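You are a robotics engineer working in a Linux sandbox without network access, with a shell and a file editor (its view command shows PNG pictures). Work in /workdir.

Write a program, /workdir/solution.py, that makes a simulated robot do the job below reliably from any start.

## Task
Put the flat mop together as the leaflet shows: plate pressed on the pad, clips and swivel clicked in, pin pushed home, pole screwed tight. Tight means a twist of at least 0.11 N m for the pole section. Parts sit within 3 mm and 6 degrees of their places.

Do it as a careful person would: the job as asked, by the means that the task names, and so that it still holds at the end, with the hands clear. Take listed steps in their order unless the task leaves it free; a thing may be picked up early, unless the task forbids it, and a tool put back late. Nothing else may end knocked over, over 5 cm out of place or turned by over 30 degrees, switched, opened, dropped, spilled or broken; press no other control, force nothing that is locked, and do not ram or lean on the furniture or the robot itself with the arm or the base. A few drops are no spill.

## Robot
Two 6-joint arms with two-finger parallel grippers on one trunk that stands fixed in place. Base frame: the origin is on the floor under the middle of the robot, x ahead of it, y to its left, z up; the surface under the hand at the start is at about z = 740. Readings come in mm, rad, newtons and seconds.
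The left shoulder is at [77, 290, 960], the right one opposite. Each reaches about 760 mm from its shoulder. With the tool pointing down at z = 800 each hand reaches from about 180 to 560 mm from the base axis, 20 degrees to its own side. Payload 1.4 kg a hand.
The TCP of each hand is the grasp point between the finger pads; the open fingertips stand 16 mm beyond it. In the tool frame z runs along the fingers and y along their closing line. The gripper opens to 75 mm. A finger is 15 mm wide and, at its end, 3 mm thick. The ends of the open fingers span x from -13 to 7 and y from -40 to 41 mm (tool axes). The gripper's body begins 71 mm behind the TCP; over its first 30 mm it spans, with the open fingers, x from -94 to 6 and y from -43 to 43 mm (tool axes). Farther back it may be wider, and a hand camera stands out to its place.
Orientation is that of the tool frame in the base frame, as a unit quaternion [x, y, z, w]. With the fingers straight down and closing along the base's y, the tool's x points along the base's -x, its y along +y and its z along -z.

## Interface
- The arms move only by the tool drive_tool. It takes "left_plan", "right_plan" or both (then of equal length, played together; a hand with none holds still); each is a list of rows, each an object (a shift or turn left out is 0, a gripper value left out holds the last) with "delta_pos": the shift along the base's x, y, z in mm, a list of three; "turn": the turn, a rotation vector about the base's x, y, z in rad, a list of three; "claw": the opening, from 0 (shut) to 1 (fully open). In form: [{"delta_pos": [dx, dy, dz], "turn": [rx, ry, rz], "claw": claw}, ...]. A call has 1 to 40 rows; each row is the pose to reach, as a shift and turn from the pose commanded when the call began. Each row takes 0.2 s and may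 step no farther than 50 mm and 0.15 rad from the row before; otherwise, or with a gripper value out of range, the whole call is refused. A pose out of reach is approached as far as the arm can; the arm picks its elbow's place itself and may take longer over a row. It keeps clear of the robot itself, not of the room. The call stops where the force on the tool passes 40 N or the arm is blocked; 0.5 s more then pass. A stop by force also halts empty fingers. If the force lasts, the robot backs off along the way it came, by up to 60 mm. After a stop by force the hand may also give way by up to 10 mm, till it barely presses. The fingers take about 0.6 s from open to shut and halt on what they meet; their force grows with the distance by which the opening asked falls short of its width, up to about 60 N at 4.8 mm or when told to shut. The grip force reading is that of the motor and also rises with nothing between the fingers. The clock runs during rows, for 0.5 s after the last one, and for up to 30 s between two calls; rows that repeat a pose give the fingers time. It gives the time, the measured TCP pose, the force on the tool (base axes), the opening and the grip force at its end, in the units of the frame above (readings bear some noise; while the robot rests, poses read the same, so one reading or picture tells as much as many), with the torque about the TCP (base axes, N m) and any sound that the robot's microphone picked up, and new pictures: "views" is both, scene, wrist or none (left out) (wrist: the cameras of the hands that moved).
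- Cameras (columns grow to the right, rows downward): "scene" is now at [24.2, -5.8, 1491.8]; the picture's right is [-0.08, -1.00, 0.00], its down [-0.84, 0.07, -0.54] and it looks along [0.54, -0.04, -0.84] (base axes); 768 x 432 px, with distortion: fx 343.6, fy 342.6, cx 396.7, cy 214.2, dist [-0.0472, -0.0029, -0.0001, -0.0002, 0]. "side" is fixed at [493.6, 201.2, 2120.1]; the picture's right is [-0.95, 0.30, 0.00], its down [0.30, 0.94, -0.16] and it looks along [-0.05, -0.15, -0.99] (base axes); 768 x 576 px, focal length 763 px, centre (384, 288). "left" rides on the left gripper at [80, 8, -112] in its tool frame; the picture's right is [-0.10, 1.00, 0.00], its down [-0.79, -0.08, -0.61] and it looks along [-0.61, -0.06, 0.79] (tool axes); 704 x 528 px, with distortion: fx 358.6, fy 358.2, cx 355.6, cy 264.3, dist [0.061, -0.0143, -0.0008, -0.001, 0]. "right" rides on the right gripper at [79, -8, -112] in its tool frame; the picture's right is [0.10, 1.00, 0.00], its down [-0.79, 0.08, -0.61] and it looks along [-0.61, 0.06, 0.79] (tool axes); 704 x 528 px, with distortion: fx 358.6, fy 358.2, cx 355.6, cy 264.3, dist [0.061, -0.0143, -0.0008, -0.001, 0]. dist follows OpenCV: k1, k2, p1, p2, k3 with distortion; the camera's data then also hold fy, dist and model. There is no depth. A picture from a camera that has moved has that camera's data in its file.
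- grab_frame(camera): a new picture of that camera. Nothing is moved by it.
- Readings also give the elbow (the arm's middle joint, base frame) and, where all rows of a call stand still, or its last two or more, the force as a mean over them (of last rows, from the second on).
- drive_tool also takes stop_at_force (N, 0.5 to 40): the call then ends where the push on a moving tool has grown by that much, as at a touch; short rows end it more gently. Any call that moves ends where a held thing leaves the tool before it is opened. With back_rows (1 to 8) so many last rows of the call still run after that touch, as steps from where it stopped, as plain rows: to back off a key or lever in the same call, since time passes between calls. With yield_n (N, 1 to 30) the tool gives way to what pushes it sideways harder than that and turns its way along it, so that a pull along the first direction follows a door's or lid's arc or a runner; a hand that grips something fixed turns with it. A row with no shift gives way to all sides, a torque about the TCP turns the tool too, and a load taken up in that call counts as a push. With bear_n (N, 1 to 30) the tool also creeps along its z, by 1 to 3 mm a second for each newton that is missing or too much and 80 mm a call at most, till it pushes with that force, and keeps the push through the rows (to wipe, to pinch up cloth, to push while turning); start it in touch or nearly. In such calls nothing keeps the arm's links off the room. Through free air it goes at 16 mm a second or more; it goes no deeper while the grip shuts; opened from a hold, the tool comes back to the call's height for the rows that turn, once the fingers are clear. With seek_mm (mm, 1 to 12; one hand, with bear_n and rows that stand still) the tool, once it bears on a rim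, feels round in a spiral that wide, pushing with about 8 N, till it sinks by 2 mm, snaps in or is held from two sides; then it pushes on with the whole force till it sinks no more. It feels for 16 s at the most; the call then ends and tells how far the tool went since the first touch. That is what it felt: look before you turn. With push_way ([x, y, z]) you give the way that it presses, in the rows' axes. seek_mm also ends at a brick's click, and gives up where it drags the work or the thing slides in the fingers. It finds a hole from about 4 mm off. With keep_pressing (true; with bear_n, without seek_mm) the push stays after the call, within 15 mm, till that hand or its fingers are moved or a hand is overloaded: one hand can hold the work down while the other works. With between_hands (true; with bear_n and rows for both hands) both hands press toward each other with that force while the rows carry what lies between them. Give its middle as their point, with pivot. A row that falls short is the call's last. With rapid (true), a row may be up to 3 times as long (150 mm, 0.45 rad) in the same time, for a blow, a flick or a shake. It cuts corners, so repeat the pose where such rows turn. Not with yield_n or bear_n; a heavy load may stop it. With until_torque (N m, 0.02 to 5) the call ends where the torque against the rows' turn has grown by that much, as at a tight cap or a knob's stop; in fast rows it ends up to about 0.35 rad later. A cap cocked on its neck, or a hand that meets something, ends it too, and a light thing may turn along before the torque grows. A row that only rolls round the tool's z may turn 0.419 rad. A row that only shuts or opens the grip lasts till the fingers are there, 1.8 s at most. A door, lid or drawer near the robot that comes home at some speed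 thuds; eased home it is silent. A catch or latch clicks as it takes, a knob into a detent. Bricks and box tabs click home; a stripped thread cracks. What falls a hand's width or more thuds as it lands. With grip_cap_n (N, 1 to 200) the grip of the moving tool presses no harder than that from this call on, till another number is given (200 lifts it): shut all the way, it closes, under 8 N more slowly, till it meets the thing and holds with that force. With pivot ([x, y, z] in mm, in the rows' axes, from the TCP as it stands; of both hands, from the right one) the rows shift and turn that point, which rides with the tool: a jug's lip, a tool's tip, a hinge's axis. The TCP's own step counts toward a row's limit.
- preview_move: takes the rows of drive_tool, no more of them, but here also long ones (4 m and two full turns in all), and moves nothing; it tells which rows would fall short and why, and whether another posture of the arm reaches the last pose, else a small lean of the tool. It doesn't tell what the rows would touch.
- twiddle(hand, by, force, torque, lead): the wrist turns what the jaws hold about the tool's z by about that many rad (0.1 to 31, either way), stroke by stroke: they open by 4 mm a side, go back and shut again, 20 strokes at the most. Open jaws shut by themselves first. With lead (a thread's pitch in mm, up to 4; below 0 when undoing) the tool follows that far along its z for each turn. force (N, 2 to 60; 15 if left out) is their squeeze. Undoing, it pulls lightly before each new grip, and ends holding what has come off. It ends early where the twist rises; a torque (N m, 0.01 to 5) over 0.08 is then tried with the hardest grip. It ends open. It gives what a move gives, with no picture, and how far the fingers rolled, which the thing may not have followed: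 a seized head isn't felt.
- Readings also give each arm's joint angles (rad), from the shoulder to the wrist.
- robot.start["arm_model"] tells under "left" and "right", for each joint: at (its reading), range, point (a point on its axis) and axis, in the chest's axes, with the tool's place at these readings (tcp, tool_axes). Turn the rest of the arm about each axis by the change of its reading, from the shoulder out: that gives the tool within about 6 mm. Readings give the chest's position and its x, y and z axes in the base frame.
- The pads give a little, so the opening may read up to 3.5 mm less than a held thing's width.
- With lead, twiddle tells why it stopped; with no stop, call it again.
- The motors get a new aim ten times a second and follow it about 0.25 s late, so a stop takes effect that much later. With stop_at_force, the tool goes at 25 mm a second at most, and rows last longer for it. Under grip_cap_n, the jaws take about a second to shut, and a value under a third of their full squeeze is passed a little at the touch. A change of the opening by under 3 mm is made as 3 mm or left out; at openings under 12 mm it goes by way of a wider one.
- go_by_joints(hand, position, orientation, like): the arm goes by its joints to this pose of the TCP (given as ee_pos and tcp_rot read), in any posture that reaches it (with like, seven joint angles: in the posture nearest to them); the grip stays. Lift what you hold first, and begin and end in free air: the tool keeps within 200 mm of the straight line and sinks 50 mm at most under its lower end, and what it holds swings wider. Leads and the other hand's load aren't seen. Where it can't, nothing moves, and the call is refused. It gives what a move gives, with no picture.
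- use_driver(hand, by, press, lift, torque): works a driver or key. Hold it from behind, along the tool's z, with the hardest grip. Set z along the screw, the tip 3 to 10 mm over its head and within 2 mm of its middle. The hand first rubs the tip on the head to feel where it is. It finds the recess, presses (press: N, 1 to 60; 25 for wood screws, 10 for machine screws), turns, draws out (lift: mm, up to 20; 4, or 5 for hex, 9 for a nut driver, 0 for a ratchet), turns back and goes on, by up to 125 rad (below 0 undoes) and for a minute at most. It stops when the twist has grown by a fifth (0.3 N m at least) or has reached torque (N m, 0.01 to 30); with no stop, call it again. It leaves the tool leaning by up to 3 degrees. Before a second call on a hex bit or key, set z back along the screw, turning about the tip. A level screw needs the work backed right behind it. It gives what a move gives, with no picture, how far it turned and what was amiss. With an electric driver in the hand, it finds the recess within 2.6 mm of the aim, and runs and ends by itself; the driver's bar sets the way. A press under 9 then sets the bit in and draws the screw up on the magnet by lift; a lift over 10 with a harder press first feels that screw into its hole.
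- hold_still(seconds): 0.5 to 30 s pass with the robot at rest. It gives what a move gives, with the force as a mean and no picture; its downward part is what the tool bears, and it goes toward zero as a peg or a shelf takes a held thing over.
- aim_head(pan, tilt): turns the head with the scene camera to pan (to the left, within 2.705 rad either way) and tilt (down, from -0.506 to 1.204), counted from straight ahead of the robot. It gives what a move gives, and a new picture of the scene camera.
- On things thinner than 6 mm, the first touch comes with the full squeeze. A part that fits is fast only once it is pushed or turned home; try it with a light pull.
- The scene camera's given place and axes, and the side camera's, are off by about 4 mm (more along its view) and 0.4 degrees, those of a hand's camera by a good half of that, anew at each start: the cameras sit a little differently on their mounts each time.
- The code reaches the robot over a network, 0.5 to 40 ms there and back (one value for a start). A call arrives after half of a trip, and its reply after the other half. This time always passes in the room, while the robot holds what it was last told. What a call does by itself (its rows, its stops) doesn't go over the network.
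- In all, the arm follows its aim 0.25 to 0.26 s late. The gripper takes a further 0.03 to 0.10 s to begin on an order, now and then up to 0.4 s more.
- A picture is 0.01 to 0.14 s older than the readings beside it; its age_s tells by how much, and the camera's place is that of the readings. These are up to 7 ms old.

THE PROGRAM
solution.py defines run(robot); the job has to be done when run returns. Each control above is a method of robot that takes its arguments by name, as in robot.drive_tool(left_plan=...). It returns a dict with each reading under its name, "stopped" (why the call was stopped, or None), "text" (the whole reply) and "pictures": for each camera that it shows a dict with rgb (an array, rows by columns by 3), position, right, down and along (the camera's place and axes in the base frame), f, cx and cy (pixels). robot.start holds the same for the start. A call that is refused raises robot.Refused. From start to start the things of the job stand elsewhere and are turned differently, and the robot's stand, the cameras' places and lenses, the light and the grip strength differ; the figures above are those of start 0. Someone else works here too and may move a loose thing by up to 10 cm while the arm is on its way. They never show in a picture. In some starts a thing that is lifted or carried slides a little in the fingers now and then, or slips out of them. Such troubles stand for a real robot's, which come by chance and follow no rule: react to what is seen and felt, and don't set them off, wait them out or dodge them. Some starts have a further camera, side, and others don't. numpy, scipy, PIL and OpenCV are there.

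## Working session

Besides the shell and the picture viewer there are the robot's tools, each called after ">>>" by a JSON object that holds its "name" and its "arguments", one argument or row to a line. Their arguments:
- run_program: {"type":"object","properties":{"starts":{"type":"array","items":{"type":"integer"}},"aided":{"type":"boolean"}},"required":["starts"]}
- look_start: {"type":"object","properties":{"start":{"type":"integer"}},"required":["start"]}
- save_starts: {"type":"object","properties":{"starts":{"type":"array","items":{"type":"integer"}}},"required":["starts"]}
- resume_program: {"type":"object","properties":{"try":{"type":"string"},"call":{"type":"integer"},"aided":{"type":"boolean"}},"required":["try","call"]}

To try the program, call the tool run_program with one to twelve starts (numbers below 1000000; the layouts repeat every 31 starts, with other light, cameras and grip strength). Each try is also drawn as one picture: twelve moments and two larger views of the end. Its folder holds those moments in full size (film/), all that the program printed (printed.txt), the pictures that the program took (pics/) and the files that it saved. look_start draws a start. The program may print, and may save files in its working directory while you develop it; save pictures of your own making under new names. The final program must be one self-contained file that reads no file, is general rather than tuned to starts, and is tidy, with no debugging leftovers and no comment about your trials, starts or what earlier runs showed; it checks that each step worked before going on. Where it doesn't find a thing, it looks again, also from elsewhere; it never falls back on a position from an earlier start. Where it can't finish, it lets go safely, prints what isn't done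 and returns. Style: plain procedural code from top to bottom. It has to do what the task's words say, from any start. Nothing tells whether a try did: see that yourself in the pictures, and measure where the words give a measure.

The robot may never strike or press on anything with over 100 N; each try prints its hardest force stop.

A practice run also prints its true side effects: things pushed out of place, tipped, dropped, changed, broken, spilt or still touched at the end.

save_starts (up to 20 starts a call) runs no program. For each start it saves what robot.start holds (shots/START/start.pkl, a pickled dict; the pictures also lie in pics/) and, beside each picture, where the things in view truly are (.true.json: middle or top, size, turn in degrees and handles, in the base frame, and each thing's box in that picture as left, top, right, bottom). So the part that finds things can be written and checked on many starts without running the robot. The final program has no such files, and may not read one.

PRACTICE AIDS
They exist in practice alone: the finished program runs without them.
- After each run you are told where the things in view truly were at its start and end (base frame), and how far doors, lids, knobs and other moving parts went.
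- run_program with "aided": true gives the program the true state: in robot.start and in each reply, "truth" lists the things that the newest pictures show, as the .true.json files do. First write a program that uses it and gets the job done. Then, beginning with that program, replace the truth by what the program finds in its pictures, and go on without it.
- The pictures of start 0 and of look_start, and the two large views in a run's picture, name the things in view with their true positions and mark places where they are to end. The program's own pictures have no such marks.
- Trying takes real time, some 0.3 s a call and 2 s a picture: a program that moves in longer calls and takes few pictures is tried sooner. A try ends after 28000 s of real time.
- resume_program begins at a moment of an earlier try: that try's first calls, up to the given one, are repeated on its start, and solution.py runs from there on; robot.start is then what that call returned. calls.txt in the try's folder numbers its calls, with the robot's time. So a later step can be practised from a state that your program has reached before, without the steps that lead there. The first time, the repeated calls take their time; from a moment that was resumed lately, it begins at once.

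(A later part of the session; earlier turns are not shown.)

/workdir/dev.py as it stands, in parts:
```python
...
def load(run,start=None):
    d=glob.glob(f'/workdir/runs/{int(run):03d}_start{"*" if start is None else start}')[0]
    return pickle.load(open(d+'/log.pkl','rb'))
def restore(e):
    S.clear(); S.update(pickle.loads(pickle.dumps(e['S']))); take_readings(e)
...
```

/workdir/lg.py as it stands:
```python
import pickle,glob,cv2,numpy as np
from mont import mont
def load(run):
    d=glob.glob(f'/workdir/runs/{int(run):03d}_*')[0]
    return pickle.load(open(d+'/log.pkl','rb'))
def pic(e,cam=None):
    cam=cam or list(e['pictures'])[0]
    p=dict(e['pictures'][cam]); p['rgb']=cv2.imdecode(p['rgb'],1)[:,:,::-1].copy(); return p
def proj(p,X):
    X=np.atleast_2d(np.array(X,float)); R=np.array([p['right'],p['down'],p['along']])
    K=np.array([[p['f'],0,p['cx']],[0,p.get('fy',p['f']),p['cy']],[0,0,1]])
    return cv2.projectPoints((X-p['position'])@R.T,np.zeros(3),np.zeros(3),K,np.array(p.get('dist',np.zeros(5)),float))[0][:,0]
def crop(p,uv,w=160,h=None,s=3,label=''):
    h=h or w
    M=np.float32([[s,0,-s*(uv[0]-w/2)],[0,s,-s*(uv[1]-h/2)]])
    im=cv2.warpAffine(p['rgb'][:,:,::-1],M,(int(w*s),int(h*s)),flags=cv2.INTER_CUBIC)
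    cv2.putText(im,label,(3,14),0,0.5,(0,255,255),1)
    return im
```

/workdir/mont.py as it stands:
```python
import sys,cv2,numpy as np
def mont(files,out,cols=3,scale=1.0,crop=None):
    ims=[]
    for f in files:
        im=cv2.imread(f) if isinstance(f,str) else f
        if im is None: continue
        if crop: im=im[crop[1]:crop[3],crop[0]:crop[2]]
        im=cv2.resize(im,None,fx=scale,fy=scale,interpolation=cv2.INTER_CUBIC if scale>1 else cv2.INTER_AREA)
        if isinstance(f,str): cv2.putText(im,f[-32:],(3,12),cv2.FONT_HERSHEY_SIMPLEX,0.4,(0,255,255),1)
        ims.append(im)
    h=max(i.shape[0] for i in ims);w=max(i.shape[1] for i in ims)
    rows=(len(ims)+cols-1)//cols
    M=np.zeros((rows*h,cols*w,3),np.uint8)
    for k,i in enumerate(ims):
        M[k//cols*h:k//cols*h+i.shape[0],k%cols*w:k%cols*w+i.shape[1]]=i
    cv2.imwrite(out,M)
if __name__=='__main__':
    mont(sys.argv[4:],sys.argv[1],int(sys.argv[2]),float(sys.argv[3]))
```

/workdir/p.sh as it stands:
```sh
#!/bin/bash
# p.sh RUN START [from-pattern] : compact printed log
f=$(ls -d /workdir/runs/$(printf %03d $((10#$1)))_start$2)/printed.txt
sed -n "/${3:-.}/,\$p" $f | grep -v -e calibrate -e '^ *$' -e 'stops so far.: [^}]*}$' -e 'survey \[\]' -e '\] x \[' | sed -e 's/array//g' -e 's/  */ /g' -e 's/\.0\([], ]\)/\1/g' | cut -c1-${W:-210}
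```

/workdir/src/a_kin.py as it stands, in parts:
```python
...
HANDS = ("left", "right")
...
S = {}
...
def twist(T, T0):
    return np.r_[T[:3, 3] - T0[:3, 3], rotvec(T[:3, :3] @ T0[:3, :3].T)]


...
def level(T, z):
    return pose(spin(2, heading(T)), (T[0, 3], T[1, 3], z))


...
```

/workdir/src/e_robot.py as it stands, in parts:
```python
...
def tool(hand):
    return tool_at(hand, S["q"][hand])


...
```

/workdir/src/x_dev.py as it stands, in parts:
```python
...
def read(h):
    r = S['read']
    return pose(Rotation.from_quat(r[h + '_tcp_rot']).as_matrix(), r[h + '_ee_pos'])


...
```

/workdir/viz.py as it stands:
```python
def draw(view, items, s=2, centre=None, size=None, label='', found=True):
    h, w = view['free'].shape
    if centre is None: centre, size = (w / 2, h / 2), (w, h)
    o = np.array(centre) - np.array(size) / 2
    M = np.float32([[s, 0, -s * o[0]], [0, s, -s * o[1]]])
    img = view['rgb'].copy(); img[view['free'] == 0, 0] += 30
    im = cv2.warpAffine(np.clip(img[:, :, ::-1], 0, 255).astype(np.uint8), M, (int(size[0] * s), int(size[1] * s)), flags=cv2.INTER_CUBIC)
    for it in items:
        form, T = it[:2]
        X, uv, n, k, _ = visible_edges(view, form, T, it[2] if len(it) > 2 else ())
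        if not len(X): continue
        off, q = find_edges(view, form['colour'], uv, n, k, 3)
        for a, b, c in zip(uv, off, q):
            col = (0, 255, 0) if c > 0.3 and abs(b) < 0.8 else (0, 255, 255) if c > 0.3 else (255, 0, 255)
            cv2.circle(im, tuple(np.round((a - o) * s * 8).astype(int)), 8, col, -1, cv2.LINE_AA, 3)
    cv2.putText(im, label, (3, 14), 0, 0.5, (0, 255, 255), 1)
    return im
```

```bash
cd /workdir && cat dev.py | head -60; cat s1.py; cat src/x_log.py; sed -n 36,80p runs/026_start3/calls.txt | cut -c1-150 | head -50
```

```text
import sys,pickle,glob
for f in ('a_kin','b_shapes','b_parts','c_plan','d_vision','e_robot','f_see','g_find','h_grasp','x_dog','x_log'):
    exec(open(f'/workdir/src/{f}.py').read())
from lg import pic,crop
from mont import mont
exec(open('/workdir/viz.py').read())
def load(run,start=None):
    d=glob.glob(f'/workdir/runs/{int(run):03d}_start{"*" if start is None else start}')[0]
    return pickle.load(open(d+'/log.pkl','rb'))
def restore(e):
    S.clear(); S.update(pickle.loads(pickle.dumps(e['S']))); take_readings(e)
def view_of(L,i,cam=None):
    e=L[i]; restore(e); cam=cam or list(e['pictures'])[0]
    v=make_view(pic(e,cam))
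    if cam!='scene': v=dict(v,T=tool(cam)@S['mount'][cam],hand=cam)
    hide_robot(v,cam); v=balance(v,cam)
    return dict(v,reach=5) if cam=='scene' else v
def note(*a): print(*a)
def rectify(v,T,z,x0,x1,y0,y1,s=4,grid=10):
    xs,ys=np.meshgrid(np.arange(x0,x1,1/s),np.arange(y1,y0,-1/s))
    uv=project(v,apply(T,np.column_stack([xs.ravel(),ys.ravel(),np.full(xs.size,z)]))).reshape(*xs.shape,2).astype(np.float32)
    im=np.clip(cv2.remap(v['rgb'],uv,None,cv2.INTER_CUBIC)[:,:,::-1]*1.2,0,255).astype(np.uint8).copy()
    for x in np.arange(math.ceil(x0/grid)*grid,x1,grid):
        for y in np.arange(math.ceil(y0/grid)*grid,y1,grid): cv2.circle(im,(round((x-x0)*s),round((y1-y)*s)),1,(0,0,255),-1)
    return im
def show(L,i,names,s=2,size=(230,200),label=None,after=True):
    v=view_of(L,i); at=L[i+1]['S']['at'] if after and i+1<len(L) else S['at']
    c=project(v,apply(at[names[0]],middle_of(names[0]))[None])[0]
    c=np.clip(c,np.array(size)/2,np.array(v['free'].shape[::-1])-np.array(size)/2)
    return draw(v,[(form_of(n),at[n]) for n in names],s,c,size,label or str(i))
import sys
exec(open('dev.py').read())
run,start=sys.argv[1:3]; L=load(run,start); off=L[0].get('offset',0)
ims=[]
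for c in sys.argv[3:]:
    c=int(c); i=c-off if c>=0 else len(L)+c
    while not L[i]['pictures']: i-=1
    cam=list(L[i]['pictures'])[0]
    im=pic(L[i],cam)['rgb'][:,:,::-1].copy(); im=cv2.resize(im,(528,396),interpolation=cv2.INTER_AREA)
    cv2.putText(im,f'{i+off} {cam}',(5,18),0,0.6,(0,0,255),2); ims.append(im)
while len(ims)%2 and len(ims)>1: ims.append(ims[0]*0)
cv2.imwrite('v/a.png',np.vstack([np.hstack(ims[k:k+2]) for k in range(0,len(ims),2)]))


# ---- development logging
import pickle
LOG = []
np.set_printoptions(precision=2, suppress=True, linewidth=170)


class Spy:
    def __init__(self, robot):
        self.robot = robot; self.start = robot.start; self.Refused = robot.Refused
        self.keep('start', {}, robot.start); LOG[0]['offset'] = globals().get('OFFSET', 0)

    def keep(self, name, kw, r):
        e = {k: v for k, v in r.items() if k not in ('pictures', 'text')}
        e['pictures'] = {c: dict(p, rgb=cv2.imencode('.jpg', p['rgb'][:, :, ::-1], [cv2.IMWRITE_JPEG_QUALITY, 97, cv2.IMWRITE_JPEG_SAMPLING_FACTOR, cv2.IMWRITE_JPEG_SAMPLING_FACTOR_444])[1]) for c, p in r.get('pictures', {}).items()}
        e['call'] = name; e['kw'] = kw
        e['S'] = pickle.loads(pickle.dumps({k: v for k, v in S.items() if k not in ('robot', 'views')}))
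        LOG.append(e)

    def __getattr__(self, name):
        def f(**kw):
            _DOG['in_call'] = True
            try: r = getattr(self.robot, name)(**kw)
            finally: _DOG.update(in_call=False, t=time.time())
            self.keep(name, kw, r)
            extra = {k: v for k, v in r.items() if k not in self.start and k not in ('stopped', 'text', 'taken', 'pictures', 'truth') and 'allow a turn' not in k and 'mean force' not in k and 'stops so far' not in k and 'stopped in' not in k}
            if extra or r.get('stopped'): note('REPLY', name, r.get('stopped'), extra)
            return r
        return f


np.set_printoptions(legacy='1.25')


def note(*a):
    t = [e['time'] for e in LOG if 'time' in e]
    print(f'[{len(LOG) - 1 + LOG[0]["offset"]} t={t[-1]:.0f}]', *a, flush=True)


def finish():
    print(' ' * 2600)
    _DOG['done'] = True
    print('real time', round(time.time() - _DOG['t0']), 'cpu', round(time.process_time()), 'calls', len(LOG), 'pictures', sum(len(e['pictures']) for e in LOG))
    pickle.dump(LOG, open('log.pkl', 'wb'))


def truth_things(r):
    names = {'mop pad': 'pad', 'mop plate': 'plate', 'pole socket': 'socket', 'hinge pin': 'pin', 'end clip': 'clip', 'swivel fork': 'fork', 'pole section': 'pole', 'mop parts holder': 'holder', 'mop leaflet': 'leaflet'}
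    out = {}
    for t in r['truth']:
        n = names[t['name']]; R = spin(2, math.radians(t['yaw']))
        mid = {'pin': (0, 5.5, 0)}.get(n, (0, 0, t['size'][2] / 2))
        if n == 'fork' and t['tilt'] > 45: R = R @ spin(0, math.pi / 2)
        if n == 'clip': n += '2' if 'clip1' in out else '1'
        out[n] = pose(R, np.array(t['centre']) - R @ mid)
    return out


def truly(*names):
    r = [e for e in LOG if e.get('truth')]
    return ' '.join(f"<{t['name'].split()[-1]} {t['centre']} {t['yaw']} {t['tilt']}>" for t in r[-1]['truth'] if any(n in t['name'] for n in names)) if r else ''


def D(d):
    return np.asarray(d) * (1, 1, 1, 57.3, 57.3, 57.3)


def resume_state(robot):
    import base64, zlib
    S.clear(); S.update(pickle.loads(zlib.decompress(base64.b64decode(STATE)))); S.setdefault('upset', set()); S['robot'] = robot; take_readings(robot.start)
36 73.6 s grab_frame
37 75.1 s drive_tool
38 76.0 s drive_tool
39 76.0 s grab_frame
40 77.2 s drive_tool
41 78.4 s drive_tool
42 79.5 s drive_tool
43 80.2 s drive_tool
44 81.4 s drive_tool
45 82.3 s drive_tool
46 83.2 s drive_tool
47 84.2 s drive_tool
48 85.0 s drive_tool
49 86.1 s drive_tool
50 87.1 s drive_tool
51 88.2 s drive_tool
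52 89.3 s drive_tool
53 90.1 s drive_tool
54 91.2 s drive_tool
55 92.2 s drive_tool
56 93.1 s drive_tool
57 94.0 s drive_tool
58 94.9 s drive_tool
59 95.9 s drive_tool
60 96.8 s drive_tool
61 97.8 s drive_tool
62 98.7 s drive_tool
63 99.4 s drive_tool
64 100.5 s drive_tool
65 101.3 s drive_tool
66 102.4 s drive_tool
67 103.3 s drive_tool
68 104.3 s drive_tool
69 105.2 s drive_tool
70 106.1 s drive_tool
71 107.1 s drive_tool
72 108.0 s drive_tool
73 108.9 s drive_tool
74 109.9 s drive_tool
75 111.4 s drive_tool
76 112.6 s drive_tool
77 116.8 s drive_tool
78 119.4 s drive_tool
79 121.7 s drive_tool
80 123.5 s drive_tool
```

View /workdir/runs/026_start22/film.png

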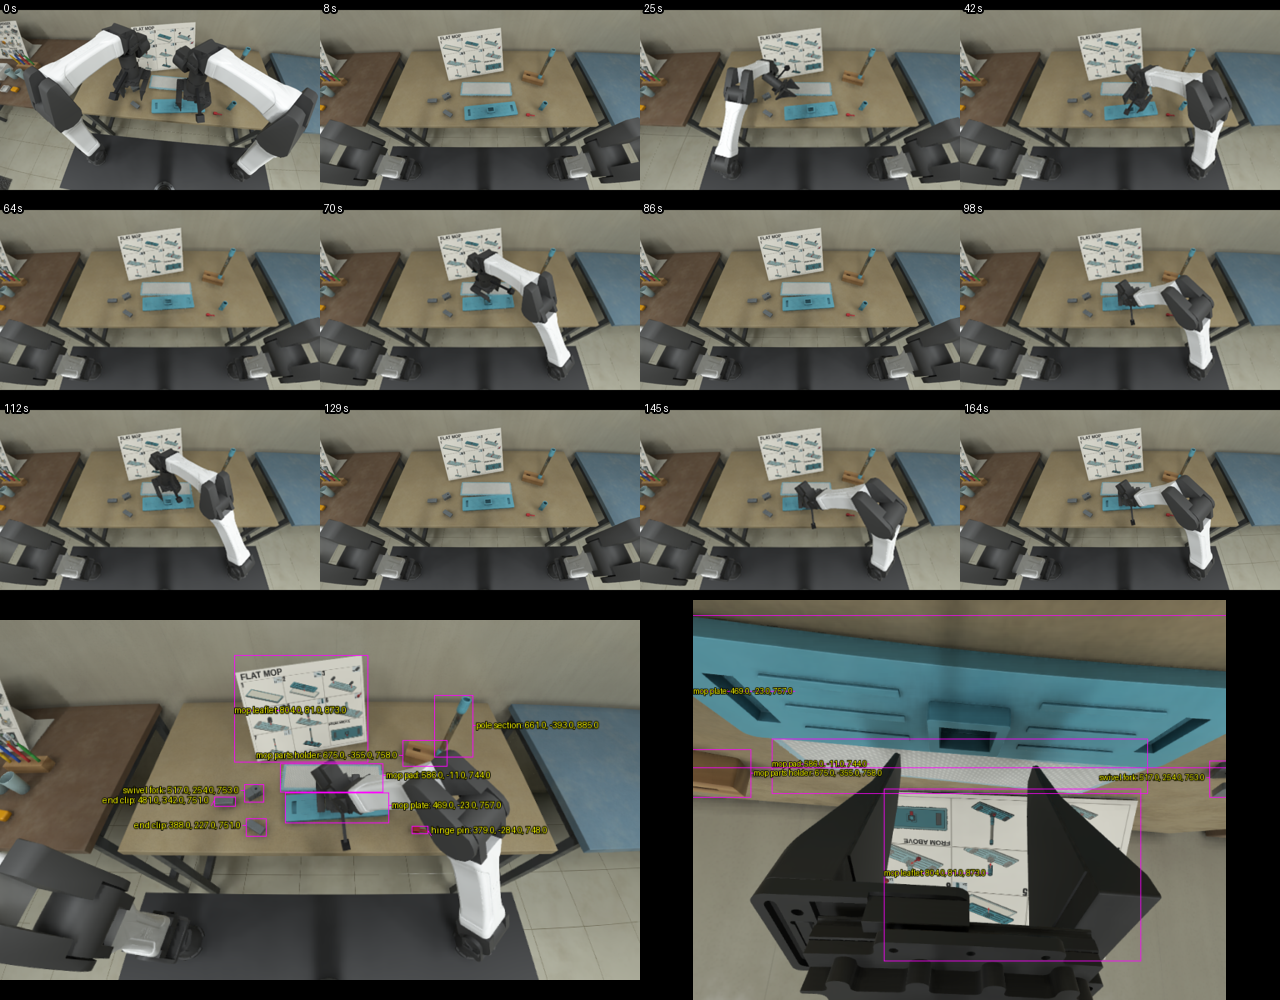

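```bash
cd /workdir && cat > u1.py <<'E'
exec(open('dev.py').read())
L=load(26,3)
for i in range(37,75):
    e=L[i]; restore(e)
    T=tool('right'); print(i, e['call'][:5], T[:3,3].round(1), 'cmd-q',np.degrees(L[i+1]['S']['cmd']['right']-S['q']['right']).round(2), 'q', np.degrees(S['q']['right']).round(1) if i%8==0 else '')
E
python3 u1.py | head -45; W=200 ./p.sh 26 12 | head -24
```

```text
37 drive [429.  -54.3 790.3] cmd-q [-0.16  0.34 -0.71  0.18  0.19  0.13] q 
38 drive [427.9 -54.8 787.4] cmd-q [-0.2   0.19 -0.52  0.09  0.35  0.24] q 
39 grab_ [427.9 -54.8 787.4] cmd-q [-0.2   0.19 -0.52  0.09  0.35  0.24] q 
40 drive [426.2 -57.7 780.6] cmd-q [-0.13 -0.09 -0.06 -0.26  0.67  0.33] q [ 37.2  50.6  77.1  48.9  87.  -44.4]
41 drive [426.  -58.3 787.5] cmd-q [-0.09 -1.35 -1.06  0.57  0.5   0.2 ] q 
42 drive [432.3 -53.  785.6] cmd-q [-0.1   0.33 -0.42  0.33  0.31 -0.03] q 
43 drive [424.  -59.4 786.8] cmd-q [-0.06 -1.78  0.23  0.07  0.24 -0.22] q 
44 drive [426.4 -58.1 784.3] cmd-q [ 0.04 -0.99  0.25 -0.59  0.2  -0.11] q 
45 drive [427.3 -56.5 784.2] cmd-q [-0.07 -0.65  0.11 -0.41  0.04 -0.08] q 
46 drive [428.9 -56.3 783.9] cmd-q [ 0.05 -0.53  0.32 -0.42  0.11 -0.02] q 
47 drive [429.1 -54.9 783.8] cmd-q [-0.01 -0.5   0.76 -0.64  0.17 -0.03] q 
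48 drive [421.2 -61.  785.8] cmd-q [-0.05 -1.43 -0.46  0.48  0.1   0.07] q [ 37.3  49.4  78.   49.9  87.2 -44.4]
49 drive [426.3 -57.9 784.2] cmd-q [ 0.04  0.33 -0.38 -0.25  0.13  0.11] q 
50 drive [425.  -57.8 780.8] cmd-q [-0.05  0.24 -0.59 -0.29  0.11  0.08] q 
51 drive [423.5 -59.9 786.6] cmd-q [-0.03 -1.66 -0.72  0.22  0.04  0.07] q 
52 drive [425.6 -58.2 781.5] cmd-q [ 0.03  0.2  -0.34  0.19  0.07  0.08] q 
53 drive [422.7 -59.5 786. ] cmd-q [-0.05 -1.49 -1.19  0.58 -0.01  0.08] q 
54 drive [429.6 -55.1 785. ] cmd-q [-0.01  0.34 -0.57  0.25 -0.02  0.05] q 
55 drive [429.4 -55.4 783.7] cmd-q [ 0.05  0.24 -0.19  0.05  0.05  0.11] q 
56 drive [428.3 -56.2 782.4] cmd-q [ 0.06  0.19  0.05 -0.29  0.04  0.12] q [ 37.2  49.8  78.   47.5  87.1 -44.3]
57 drive [428.  -56.2 782.2] cmd-q [ 0.04  0.22  0.44 -0.78 -0.02  0.11] q 
58 drive [427.8 -55.8 781.7] cmd-q [-0.01  0.26  0.75 -1.13 -0.02  0.11] q 
59 drive [427.3 -55.8 781.9] cmd-q [-0.07  0.54  0.78 -1.35 -0.01  0.14] q 
60 drive [427.6 -55.7 781.8] cmd-q [-0.09  0.66  1.04 -1.67 -0.02  0.03] q 
61 drive [427.9 -56.3 781.8] cmd-q [-0.02  0.82  1.23 -1.97  0.04  0.05] q 
62 drive [427.7 -56.5 781.3] cmd-q [ 0.    1.02  1.25 -2.11  0.05  0.06] q 
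63 drive [422.2 -59.6 785.8] cmd-q [-0.07 -0.09 -1.53  0.87  0.04  0.06] q 
64 drive [429.4 -54.4 783.2] cmd-q [-0.12 -0.07 -0.25  0.19  0.02  0.01] q [ 37.3  50.2  77.   48.2  87.1 -44.2]
65 drive [424.5 -57.8 785.8] cmd-q [-0.22 -1.7  -0.39  0.88  0.02 -0.02] q 
66 drive [426.6 -57.6 782.2] cmd-q [-0.15 -1.07 -0.07  0.17  0.05 -0.  ] q 
67 drive [427.1 -57.7 782. ] cmd-q [-0.09 -0.8  -0.14  0.02 -0.01  0.03] q 
68 drive [426.9 -57.2 781.9] cmd-q [-0.09 -0.51 -0.2  -0.16  0.06  0.05] q 
69 drive [427.1 -57.1 781.9] cmd-q [-0.07 -0.25 -0.19 -0.38  0.06  0.08] q 
70 drive [426.9 -57.  781.8] cmd-q [-0.07 -0.01 -0.16 -0.64  0.06  0.08] q 
71 drive [426.9 -57.  781.8] cmd-q [-0.06  0.22 -0.11 -0.92  0.06  0.09] q 
72 drive [426.5 -56.5 781.3] cmd-q [-0.13  0.39 -0.05 -1.21  0.06  0.07] q [ 37.3  50.   78.   47.9  87.1 -44.3]
73 drive [426.9 -57.1 781.2] cmd-q [-0.07  0.64 -0.03 -1.48  0.06  0.03] q 
74 drive [426.9 -57.1 781.2] cmd-q [-0.06  0.9  -0.02 -1.74  0.06  0.04] q 
[17 t=41] STEP lay_plate ()
[19 t=43] spot socket (0.19, 17, 0.28, ([-27.52, 21.49, 11.45, -0.4 , 0.09, -85.99]))
[21 t=46] spot socket None
[23 t=49] spot socket None
[23 t=49] TROUBLE the socket isn't where it was seen
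[26 t=57] look round [] {'leaflet': (0.92, 0.66), 'plate': (0.83, 0.87), 'pad': (0.8, 0.88), 'holder': (0.64, 0.63), 'pole': (0.71, 0.93), 'socket': (0.61, 0.41), 'pin': (0.55, 0.93), 'fork': (0.77, 0
[28 t=63] STEP lay_plate ()
[34 t=71] examine socket 3 (0.82, 2.04, ([0.05, 0.9 , 0.43]), ([353.34, -11.93, 761.93])) <socket [346, -9, 763] -97 66>
[37 t=86] spot socket (0.7, 78, 9, ([-0.43, 0.53, 1.98, -0.14, -0.87, -0.73]))
[39 t=87] spot socket (0.62, 52, 9, ([-0.2 , -0.11, 1.66, -0.45, -0.85, 0.25]))
[41 t=90] at grasp [ 0.66 -0.05 -0.07 0.13 -0.51 -0.19]
[42 t=91] gripped socket 27.9 29
[44 t=92] load socket 0.72 32 [ 0. -0.27 0.5 -0.55 -0.63 0.39]
[44 t=92] route 785 15 100 2
[46 t=98] load socket 0.67 41 [ 0.51 0.23 0.2 0.03 -0.32 -0.19]
[50 t=102] set down socket [-0.05 2.46 2.11 0.77 0.38 -0.3 ]
[53 t=105] spot socket (0.63, 85, 9, ([ 1.56, -1.2 , 0.53, 0.79, 0.74, -0.54]))
[55 t=109] spot pad (1, 248, 9, ([ 1.41, -0.35, 1.08, 0.01, 0.24, -0.54]))
[55 t=109] plan plate left final 40.6 tilts [5. 5.] [460.99 70.09 749. ]
[60 t=116] at grasp [-0.43 -0.6 -0.12 -0.07 0.05 0.08]
[61 t=117] gripped plate 40.3 40.6
[63 t=118] load plate 0.8 142 [-0.56 -0.09 -0.22 0.05 -0.17 0.25]
[63 t=118] route 785 15 100 2
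[65 t=121] load plate 0.77 138 [-0.06 0. 0.09 -0.11 0. 0.03]
```

```bash
cd /workdir && W=200 ./p.sh 26 12 "STEP pole" | head -14; echo; W=200 ./p.sh 26 7 "STEP push_in ..socket" | head -44
```

```text
[438 t=557] STEP pole
[443 t=570] spot pole (0.79, 68, 9, ([-1.39, -0.78, 0.37, -0.34, -0. , -0. ]))
[443 t=570] plan pole right final 22 tilts [59.98 60. ] [399.66 20.16 841.5 ]
[445 t=574] spot pole (0.81, 46, 9, ([-0.33, -4.59, -3.3 , 0.16, -0.05, -0.02]))
[448 t=577] spot pole (0.52, 30, 9, ([ 0.1 , 0.13, -1.77, -0.15, -0.03, 0.16]))
[453 t=582] at grasp [-0.1 -0.64 -0.97 -0.35 0.24 -0.29]
[454 t=583] gripped pole 26 22
[454 t=583] TROUBLE the right hand doesn't hold the pole
real time 540 cpu 30 calls 455 pictures 128

[298 t=399] STEP push_in ('socket',)
[303 t=411] spot socket (0.9, 129, 0.85, ([ 3.98, -2.33, -3.03, -0.2 , -0.8 , -2.01]))
[303 t=411] plan socket right final 29 tilts [40.35 40. ] [407.88 61.6 777.5 ]
[305 t=415] spot socket (0.83, 122, 9, ([0.19, 1.14, 1.64, 0.13, 0.47, 0.71]))
[308 t=417] spot socket (0.7, 86, 9, ([-0.05, -0. , 0.05, -0.22, 0.19, -0.54]))
[311 t=420] at grasp [ 0.9 -0.23 0.07 0.02 -0.19 -0.12]
[312 t=421] gripped socket 28.1 29
[314 t=423] load socket 0.73 59 [ 0.02 0.38 0.49 0.2 -0.75 0.54]
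[314 t=423] route 882 10 40 3
[316 t=430] load socket 0.72 59 [-0.07 -0.11 0.22 -0.39 -1.05 -0.51]
[317 t=430] seat socket 0.73 0.83 [ 2.08 -1.1 47.87 -1.13 -0.62 1.27] sd [0.67 0.27 0.47] [0.16 0.07 0.14]
[321 t=433] seat socket 0.75 0.8 [-5.34 1.29 32.75 1.06 0.71 -0.06] sd [0.65 0.29 0.48] [0.13 0.07 0.12]
[340 t=454] close_in 6 [-0.31 0.38 0. ] 1.7226804628069203
[341 t=455] down [ 0.67 -0.32 17.88 -0.42 0.24 0.11] [ 0.5 -0.1 0.5]
[343 t=458] seat socket 0.7 0.78 [-4.05 -1.48 2.69 0.34 0.74 -0.02] sd [1.12 0.55 0.29] [0.16 0.09 0.12]
[344 t=459] press 3 [-1.18 -4.18 1.97 -0.61 0.27 0.15] [-0.1 0.1 4.8]
[345 t=460] press 6 [-1.69 -4.01 1.61 -0.55 0.39 0.16] [-0.6 0.4 7.9]
[347 t=462] seat socket 0.73 0.77 [-4.11 -1.53 2.17 0.08 0.44 -0.23] sd [1.16 0.58 0.3 ] [0.16 0.09 0.12]
[350 t=465] <plate [405, 54, 761] -111 0> <socket [420, 97, 788] -111 107>
[350 t=465] STEP pin
[356 t=486] spot pin (0.84, 54, 0.66, ([ 1.86, -2.78, -1.17, -0.04, 0.15, 1.21]))
[356 t=486] plan pin right final 16 tilts [20.15 20. ] [380.71 68.32 791.5 ]
[358 t=495] spot pin (0.97, 53, 9, ([ 1.66, -0.62, 1.1 , -0.28, -0.19, -0.29]))
[360 t=496] spot pin (0.98, 59, 9, ([-0.13, 0.23, 0.21, -0.22, -0.22, 0.04]))
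[366 t=502] at grasp [-1.66 -0.44 2.19 -0.35 0.62 -0.1 ]
[367 t=504] gripped pin 15.1 16
[369 t=505] load pin 0.94 39 [ 0.02 0.14 0.54 -0.06 0.3 0.14]
[369 t=505] route 852 15 100 2
[371 t=512] load pin 0.84 34 [ 0.03 -0.1 -0.41 -0.03 0.45 0.08]
[372 t=512] seat pin 0.84 0.74 [ 3.13 -51.61 0.44 0.04 0.03 -0.72] sd [0.15 0.17 1.35] [0.07 0.07 0.13]
[372 t=512] hold 18.40988414696798 True 0.21836399930430117 64.96279462544874 [ 13. 63. 64. 72. 48. -43.]
[383 t=528] seat pin 0.85 0.7 [ 0.3 -43.78 -0.83 -0.83 0.11 0.46] sd [0.13 0.16 0.48] [0.1 0.12 0.47]
[394 t=541] close_in 3 [-0.06 -0.15 -0.64] 1.4600138195801569
[397 t=542] seat pin 0.82 0.65 [ -0.67 -30.94 0.63 0.17 0.28 -0.05] sd [0.25 0.18 0.36] [0.09 0.11 0.32]
[397 t=542] <plate [404, 54, 761] -111 0> <socket [424, 96, 787] -110 108> <pin [369, 68, 792] -111 1>
[400 t=544] seat pin 0.82 0.66 [ -0.15 -29.88 -0.6 0.46 0.73 0.05] sd [0.25 0.18 0.4 ] [0.1 0.14 0.36]
[400 t=544] press 3 [-3.4 3.1 0.5] [ 2.7 1. 16. ] <plate [404, 54, 761] -111 0> <pin [370, 67, 791] -111 1>
[403 t=545] seat pin 0.83 0.69 [ 0.09 -29.74 -0.36 0.33 0.65 0.25] sd [0.26 0.18 0.4 ] [0.09 0.14 0.35]
[403 t=545] press 5 [-5.6 1.7 -0.4] [ 1.8 0.8 18.8] <plate [405, 54, 761] -111 0> <pin [370, 67, 791] -110 1>
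[406 t=547] seat pin 0.83 0.67 [ 0.19 -29.55 -0.09 0.51 0.73 0.22] sd [0.27 0.18 0.39] [0.1 0.13 0.33]
[406 t=547] press 7 [-6. 1.6 -0.5] [ 1.7 0.4 19.8] <plate [405, 54, 761] -111 0> <pin [370, 67, 791] -111 1>
[409 t=549] seat pin 0.81 0.67 [ 0.18 -29.02 0.26 0.51 0.53 0.14] sd [0.27 0.18 0.37] [0.1 0.12 0.31]
[409 t=549] press 9 [-8.3 2.6 -1.1] [ 1.8 0.7 23.4] <plate [405, 54, 761] -111 0> <pin [371, 66, 791] -111 1>
[412 t=550] seat pin 0.64 0.47 [ -0.64 -18.12 -0.35 0.29 0.57 -1.25] sd [0.41 0.23 0.4 ] [0.2 0.13 0.37]
```

```bash
cd /workdir && W=220 ./p.sh 26 12 "65 t=121" | head -22; grep -n "FRICTION\b\|STIFFNESS" src/a_kin.py | head -5; for r in 020 021 022 023 024 025 026; do for d in runs/${r}_start*; do echo $d; grep -h -e "] landed" -e "] lifted" -e "] plate " $d/printed.txt | sed -e 's/  */ /g' | cut -c1-190; done; done | head -90
```

```text
[65 t=121] load plate 0.77 138 [-0.06 0. 0.09 -0.11 0. 0.03]
[68 t=126] hover True 0.85 0.88 134 [ 1.03 -1.42 30.2 0.04 -0.73 0.1 ] [0.67 0.66 1.1 ] <pad [452, 75, 744] -95 0> <plate [452, 72, 793] -95 0>
[70 t=128] plate 0.91 [ 0.61 -0.99 15.42 -0.01 -0.26 0.02] [-0.04 -0.57 0.35 0.02 0.07 -0.03] <pad [452, 75, 744] -95 0> <plate [451, 73, 778] -95 0>
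[75 t=133] close_in 0 [-0.26 -0.11 0. ] 0.7423696452052582
[77 t=135] landed 0.72 [ 1.51 -0.11 -1.29 0. -0.46 0.04] [-1. 0.8 2.2] <pad [452, 75, 744] -95 0> <plate [451, 74, 761] -95 0>
[81 t=141] lifted 0.9 0.91 132 <pad [452, 75, 744] -95 0> <plate [451, 75, 781] -95 0>
[81 t=141] STEP move_to_bench ()
[81 t=141] bench [405. 20. 749.] 69.90085100596043 0.06552475793707295
[84 t=148] load plate 0.79 140 [ 0.61 -0.05 0.31 -0.12 0.01 -0.05]
[88 t=152] set down plate [-0.58 -0.48 -0.11 -0.01 -0.02 0.07]
[91 t=155] STEP push_in ('clip1',)
[95 t=161] spot clip1 (0.71, 60, 0.89, ([ 0.79, 6.78, -0.89, -0.08, -0.02, -0.71]))
[95 t=161] plan clip1 left final 26 tilts [5. 5.] [450.4 147.75 752.7 ]
[97 t=164] spot clip1 (0.93, 78, 9, ([-0.78, 0.88, -0.22, 0.16, -0.19, 0.17]))
[99 t=166] spot clip1 (0.9, 75, 9, ([ 0.26, -0.27, -0.55, 0.18, -0.17, -0.23]))
[105 t=172] at grasp [-0.94 -0.65 -1.76 -0.07 0.32 -0.18]
[106 t=173] gripped clip1 25.1 26
[108 t=175] load clip1 0.93 35 [-0.4 -0.1 -0.64 -0.04 0.01 -0.25]
[108 t=175] route 785 15 100 2
[110 t=179] load clip1 0.97 37 [ 0.36 0.07 -0.45 0.04 0.23 0.07]
[111 t=179] seat clip1 0.97 0.94 [ 0.02 -2.38 29.83 0.02 0.35 0.03] sd [0.47 0.45 0.53] [0.09 0.09 0.12]
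[113 t=180] seat clip1 0.95 0.92 [ 0.11 0.54 20.47 0.42 0.34 -0.06] sd [0.47 0.45 0.53] [0.1 0.11 0.13]
120:STIFFNESS = np.array([80.0, 80.0, 80.0, 10.0, 10.0, 10.0])
121:FRICTION = np.radians([0.2, 0.55, 0.4, 0.27, 0.35, 0.35])
199:    return ((tip_slopes(hand, q) @ way) ** 2 / STIFFNESS).sum(1) / 1000
204:    A, B = chain(hand, q)[4], chain(hand, q + tip_slopes(hand, q) @ force / STIFFNESS / 1000)[4]
runs/020_start7
runs/021_start7
runs/022_start7
runs/023_start7
runs/024_start7
runs/025_start7
runs/026_start0
[63 t=97] plate 0.92 [ 0.15 -0.51 11.98 0.03 -0.1 -0.05] [ 0.41 0.04 0.07 0.02 -0.06 0.03] <pad [515.0, -30.0, 744.0] -90.0 0> <plate [515.0, -30.0, 773.0] -90.0 0>
[87 t=120] landed 0.85 [ 2.19 -0.81 0.38 0.01 -1.1 -0.14] [1. 2.2 0.8] <pad [515.0, -31.0, 745.0] -90.0 1> <plate [517.0, -31.0, 762.0] -90.0 1>
[91 t=127] lifted 0.87 0.4 58 <pad [511.0, -32.0, 759.0] -90.0 1> <plate [513.0, -33.0, 776.0] -90.0 1>
runs/026_start12
[70 t=128] plate 0.91 [ 0.61 -0.99 15.42 -0.01 -0.26 0.02] [-0.04 -0.57 0.35 0.02 0.07 -0.03] <pad [452.0, 75.0, 744.0] -95.0 0> <plate [451.0, 73.0, 778.0] -95.0 0>
[77 t=135] landed 0.72 [ 1.51 -0.11 -1.29 0. -0.46 0.04] [-1. 0.8 2.2] <pad [452.0, 75.0, 744.0] -95.0 0> <plate [451.0, 74.0, 761.0] -95.0 0>
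[81 t=141] lifted 0.9 0.91 132 <pad [452.0, 75.0, 744.0] -95.0 0> <plate [451.0, 75.0, 781.0] -95.0 0>
runs/026_start13
[36 t=65] plate 0.91 [ 0.31 -0.83 11.61 0.12 0.39 0.16] [ 0.72 -0.16 0.56 0.14 0.21 -0.11] <pad [401.0, -52.0, 744.0] -90.0 0> <plate [401.0, -53.0, 773.0] 90.0 1>
[42 t=70] landed 0.68 [ 1.39 -0.41 0.73 0.11 0.62 -0.03] [-0.5 -0.5 1.7] <pad [402.0, -52.0, 745.0] -90.0 0> <plate [402.0, -53.0, 761.0] 90.0 0>
[46 t=76] lifted 0.76 0.0 0 <pad [399.0, -54.0, 763.0] -90.0 1> <plate [399.0, -54.0, 779.0] 90.0 1>
runs/026_start22
runs/026_start3
[39 t=76] plate 0.9 [ 0.62 2.04 13.37 0.44 0.23 0.25] [0.67 0.91 0.41 0.26 0.13 0.01] <pad [422.0, -52.0, 744.0] -99.0 0> <plate [423.0, -53.0, 771.0] -99.0 0>
runs/026_start7
[40 t=78] plate 0.97 [-0.5 0.48 10.56 -0.14 0.07 0.07] [ 0.03 0.02 0.17 -0.01 -0.01 0. ] <pad [523.0, 58.0, 744.0] -83.0 0> <plate [523.0, 58.0, 771.0] -83.0 1>
[58 t=96] landed 0.87 [ 1.15 1.67 0.64 -0.02 -0.4 0.35] [-1.1 0.4 -0.6] <pad [524.0, 58.0, 745.0] -83.0 0> <plate [525.0, 59.0, 761.0] -83.0 0>
[62 t=103] lifted 0.88 0.0 0 <pad [522.0, 60.0, 765.0] -83.0 1> <plate [523.0, 60.0, 781.0] -83.0 1>
```

```bash
cd /workdir && cat > u1.py <<'E'
exec(open('dev.py').read())
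for st,rng in ((12,range(76,81)),(0,range(86,91)),(13,range(41,46)),(7,range(57,62))):
    L=load(26,st)
    for i in rng:
        e=L[i]; restore(e); h=[h for h in HANDS if S['load'][h]][0]
        print(st,i, e['call'][:5], tool(h)[:3,3].round(1), S['force'][h], e.get('heard'), (S['aim'][h][:3,3]-S['read'][h][:3,3]).round())
L=load(26,3)
for i in range(39,75):
    e=L[i]; restore(e); h='right'
    print(i, S['at']['plate'][:3,3].round(1), np.degrees(twist(S['at']['plate'],level(S['at']['plate'],749))[3:]).round(2), S['force'][h], S['torque'][h])
E
python3 u1.py | head -70; rm -f v/a.png; python3 s1.py 26 3 35 36 39 83
```

```text
12 76 drive [462.   73.8 775.3] [-1.   0.8  2.2] None [0. 1. 1.]
12 77 grab_ [462.   73.8 775.3] [-1.   0.8  2.2] None [ 0.  1. -6.]
12 78 drive [459.5  72.2 771.9] [-0.8 -0.4 22. ] None [ 3.  2. -2.]
12 79 drive [461.9  73.8 776.1] [-2.  -0.4 -1. ] None [-44.  16. -68.]
12 80 drive [461.1  74.1 796.5] [-0.4 -0.7 -2.5] None [  4.  -1. -15.]
0 86 drive [505.8 -23.  778.4] [1.  2.2 0.8] None [3. 2. 6.]
0 87 grab_ [505.8 -23.  778.4] [1.  2.2 0.8] None [ 3.  2. -1.]
0 88 drive [501.3 -24.8 772.3] [ 0.2 -0.8 22.3] None [8. 4. 5.]
0 89 drive [505.  -23.  778.4] [-0.3  0.2 -2.7] None [-73. -40. -90.]
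0 90 drive [503.  -24.3 793.4] [-0.3  0.2 -2.8] None [ 8.  4. -6.]
13 41 drive [405.4 -56.4 775.3] [-0.5 -0.5  1.7] None [-0.  2.  1.]
13 42 grab_ [405.4 -56.4 775.3] [-0.5 -0.5  1.7] None [-0.  2. -6.]
13 43 drive [403.8 -55.3 771.2] [ 0.8 -0.5 21.3] None [ 2.  1. -2.]
13 44 drive [405.3 -56.7 776.7] [-1.3 -1.5 -1.9] None [-37. -17. -60.]
13 45 drive [404.2 -58.5 795.2] [-0.2  0.  -3.4] None [  4.   3. -15.]
7 57 drive [525.4  70.1 776.1] [-1.1  0.4 -0.6] None [ 1. -1.  1.]
7 58 grab_ [525.4  70.1 776.1] [-1.1  0.4 -0.6] None [ 1. -1. -6.]
7 59 drive [522.9  73.3 770.7] [-3.5  0.3 22.6] None [ 4. -4.  0.]
7 60 drive [527.6  70.3 779.6] [ 0.  -0.7 -1.8] None [-71.  39. -91.]
7 61 drive [524.3  69.6 797.7] [ 3.5 -1.3 -2.8] None [  6.  -3. -13.]
39 [427.7 -55.2 759.4] [-0.26 -0.06  0.  ] [-1.9 -2.1 -1.4] [0.   0.01 0.02]
40 [426.6 -57.4 752.9] [-0.51  0.14 -0.  ] [-0.9 -0.8 -1. ] [-0.01 -0.03 -0.02]
41 [426.5 -58.1 759.8] [-0.91  0.2  -0.  ] [-0.3 -1.  -1.9] [ 0.01 -0.04  0.02]
42 [433.5 -52.3 758. ] [ 0.16 -1.24 -0.  ] [-0.5  0.3 -0.5] [ 0.   -0.02  0.02]
43 [424.3 -59.3 759.1] [-1.01  0.52 -0.  ] [ 2.2  2.1 -3.2] [ 0.   -0.02  0.01]
44 [427.  -57.8 756.6] [-0.45 -0.2   0.  ] [-0.5 -0.3 -1.4] [0.01 0.   0.  ]
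45 [428.2 -56.1 756.6] [-0.36 -0.6   0.  ] [ 1.9  1.3 -1.4] [0.   0.02 0.  ]
46 [429.8 -55.8 756.2] [-0.13 -0.81 -0.  ] [ 0.  -0.7 -1.2] [ 0.01  0.01 -0.03]
47 [430.1 -54.3 756.1] [ 0.07 -0.97 -0.  ] [ 0.1  0.  -1.4] [ 0.    0.04 -0.01]
48 [421.4 -61.  758.2] [-1.1  0.6 -0. ] [-1.3 -1.1 -2.1] [ 0.03 -0.03 -0.01]
49 [427.  -57.4 756.6] [-0.23 -0.39  0.  ] [ 0.2  0.3 -1.7] [-0.01  0.01  0.01]
50 [425.6 -57.4 753.1] [-0.44 -0.12  0.  ] [-1.6 -0.7 -1.8] [0.   0.02 0.  ]
51 [423.7 -59.8 758.9] [-1.01  0.5  -0.  ] [ 0.5  0.3 -3.3] [-0.04  0.    0.01]
52 [426.3 -57.8 753.8] [-0.32 -0.28  0.  ] [-1.5 -0.9  1. ] [0.01 0.09 0.  ]
53 [423.  -59.4 758.3] [-0.98  0.46 -0.  ] [-1.  -0.5 -2.2] [ 0.01 -0.03 -0.02]
54 [430.6 -54.5 757.3] [ 0.16 -0.97 -0.  ] [-0.4 -0.6 -1. ] [-0.02 -0.01  0.  ]
55 [430.4 -54.8 756.1] [ 0.25 -1.   -0.  ] [ 1.5  0.9 -1.4] [-0.04  0.04  0.02]
56 [429.3 -55.6 754.7] [ 0.17 -0.89 -0.  ] [ 1.9  0.8 -1.2] [-0.23  0.13  0.05]
57 [429.  -55.7 754.5] [ 0.07 -0.86 -0.  ] [1.1 1.7 2.4] [ 0.    0.23 -0.01]
58 [428.7 -55.2 754. ] [ 0.07 -0.86 -0.  ] [2.  0.9 3.5] [-0.03  0.29  0.02]
59 [428.3 -55.2 754.3] [ 0.12 -0.93 -0.  ] [1.5 1.4 5. ] [-0.08  0.39  0.03]
60 [428.6 -55.1 754.2] [ 0.16 -0.97 -0.  ] [2.1 1.2 5.8] [-0.04  0.44 -0.01]
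61 [428.9 -55.6 754.1] [ 0.24 -0.98 -0.  ] [3.  1.5 6.1] [-0.02  0.5   0.02]
62 [428.8 -55.8 753.7] [ 0.29 -1.04 -0.  ] [2.1 1.5 5.5] [-0.03  0.49  0.  ]
63 [422.6 -59.5 758.1] [-0.87  0.4  -0.  ] [-2.3 -1.2 -1.9] [ 0.03 -0.02 -0.02]
64 [430.4 -53.8 755.6] [ 0.07 -0.86 -0.  ] [-0.4 -1.1 -2. ] [0.   0.   0.01]
65 [425.  -57.5 758.1] [-0.64  0.12 -0.  ] [ 1.1  0.7 -2.9] [ 0.   -0.01 -0.01]
66 [427.4 -57.1 754.5] [-0.2  -0.43  0.  ] [ 0.9  1.8 -2.7] [ 0.02 -0.01 -0.03]
67 [427.9 -57.2 754.4] [-0.21 -0.51  0.  ] [ 0.6  0.5 -3.1] [-0.04  0.05 -0.05]
68 [427.6 -56.7 754.3] [-0.13 -0.52  0.  ] [-1.  -0.9 -2.3] [-0.04  0.02  0.  ]
69 [427.9 -56.6 754.3] [-0.09 -0.56 -0.  ] [ 0.   0.6 -1. ] [0.02 0.06 0.03]
70 [427.7 -56.5 754.2] [-0.09 -0.56 -0.  ] [-0.2 -0.3  0.6] [-0.01  0.14  0.01]
71 [427.7 -56.5 754.1] [-0.09 -0.56 -0.  ] [0.7 0.7 1.5] [0.02 0.19 0.01]
72 [427.2 -56.  753.6] [-0.13 -0.52  0.  ] [ 0.2 -0.2  1. ] [0.05 0.22 0.02]
73 [427.6 -56.6 753.6] [-0.13 -0.51  0.  ] [-0.3 -0.5  1.8] [-0.03  0.27 -0.02]
74 [427.6 -56.6 753.5] [-0.13 -0.51  0.  ] [0.2 0.8 3.4] [ 0.02  0.34 -0.01]
```

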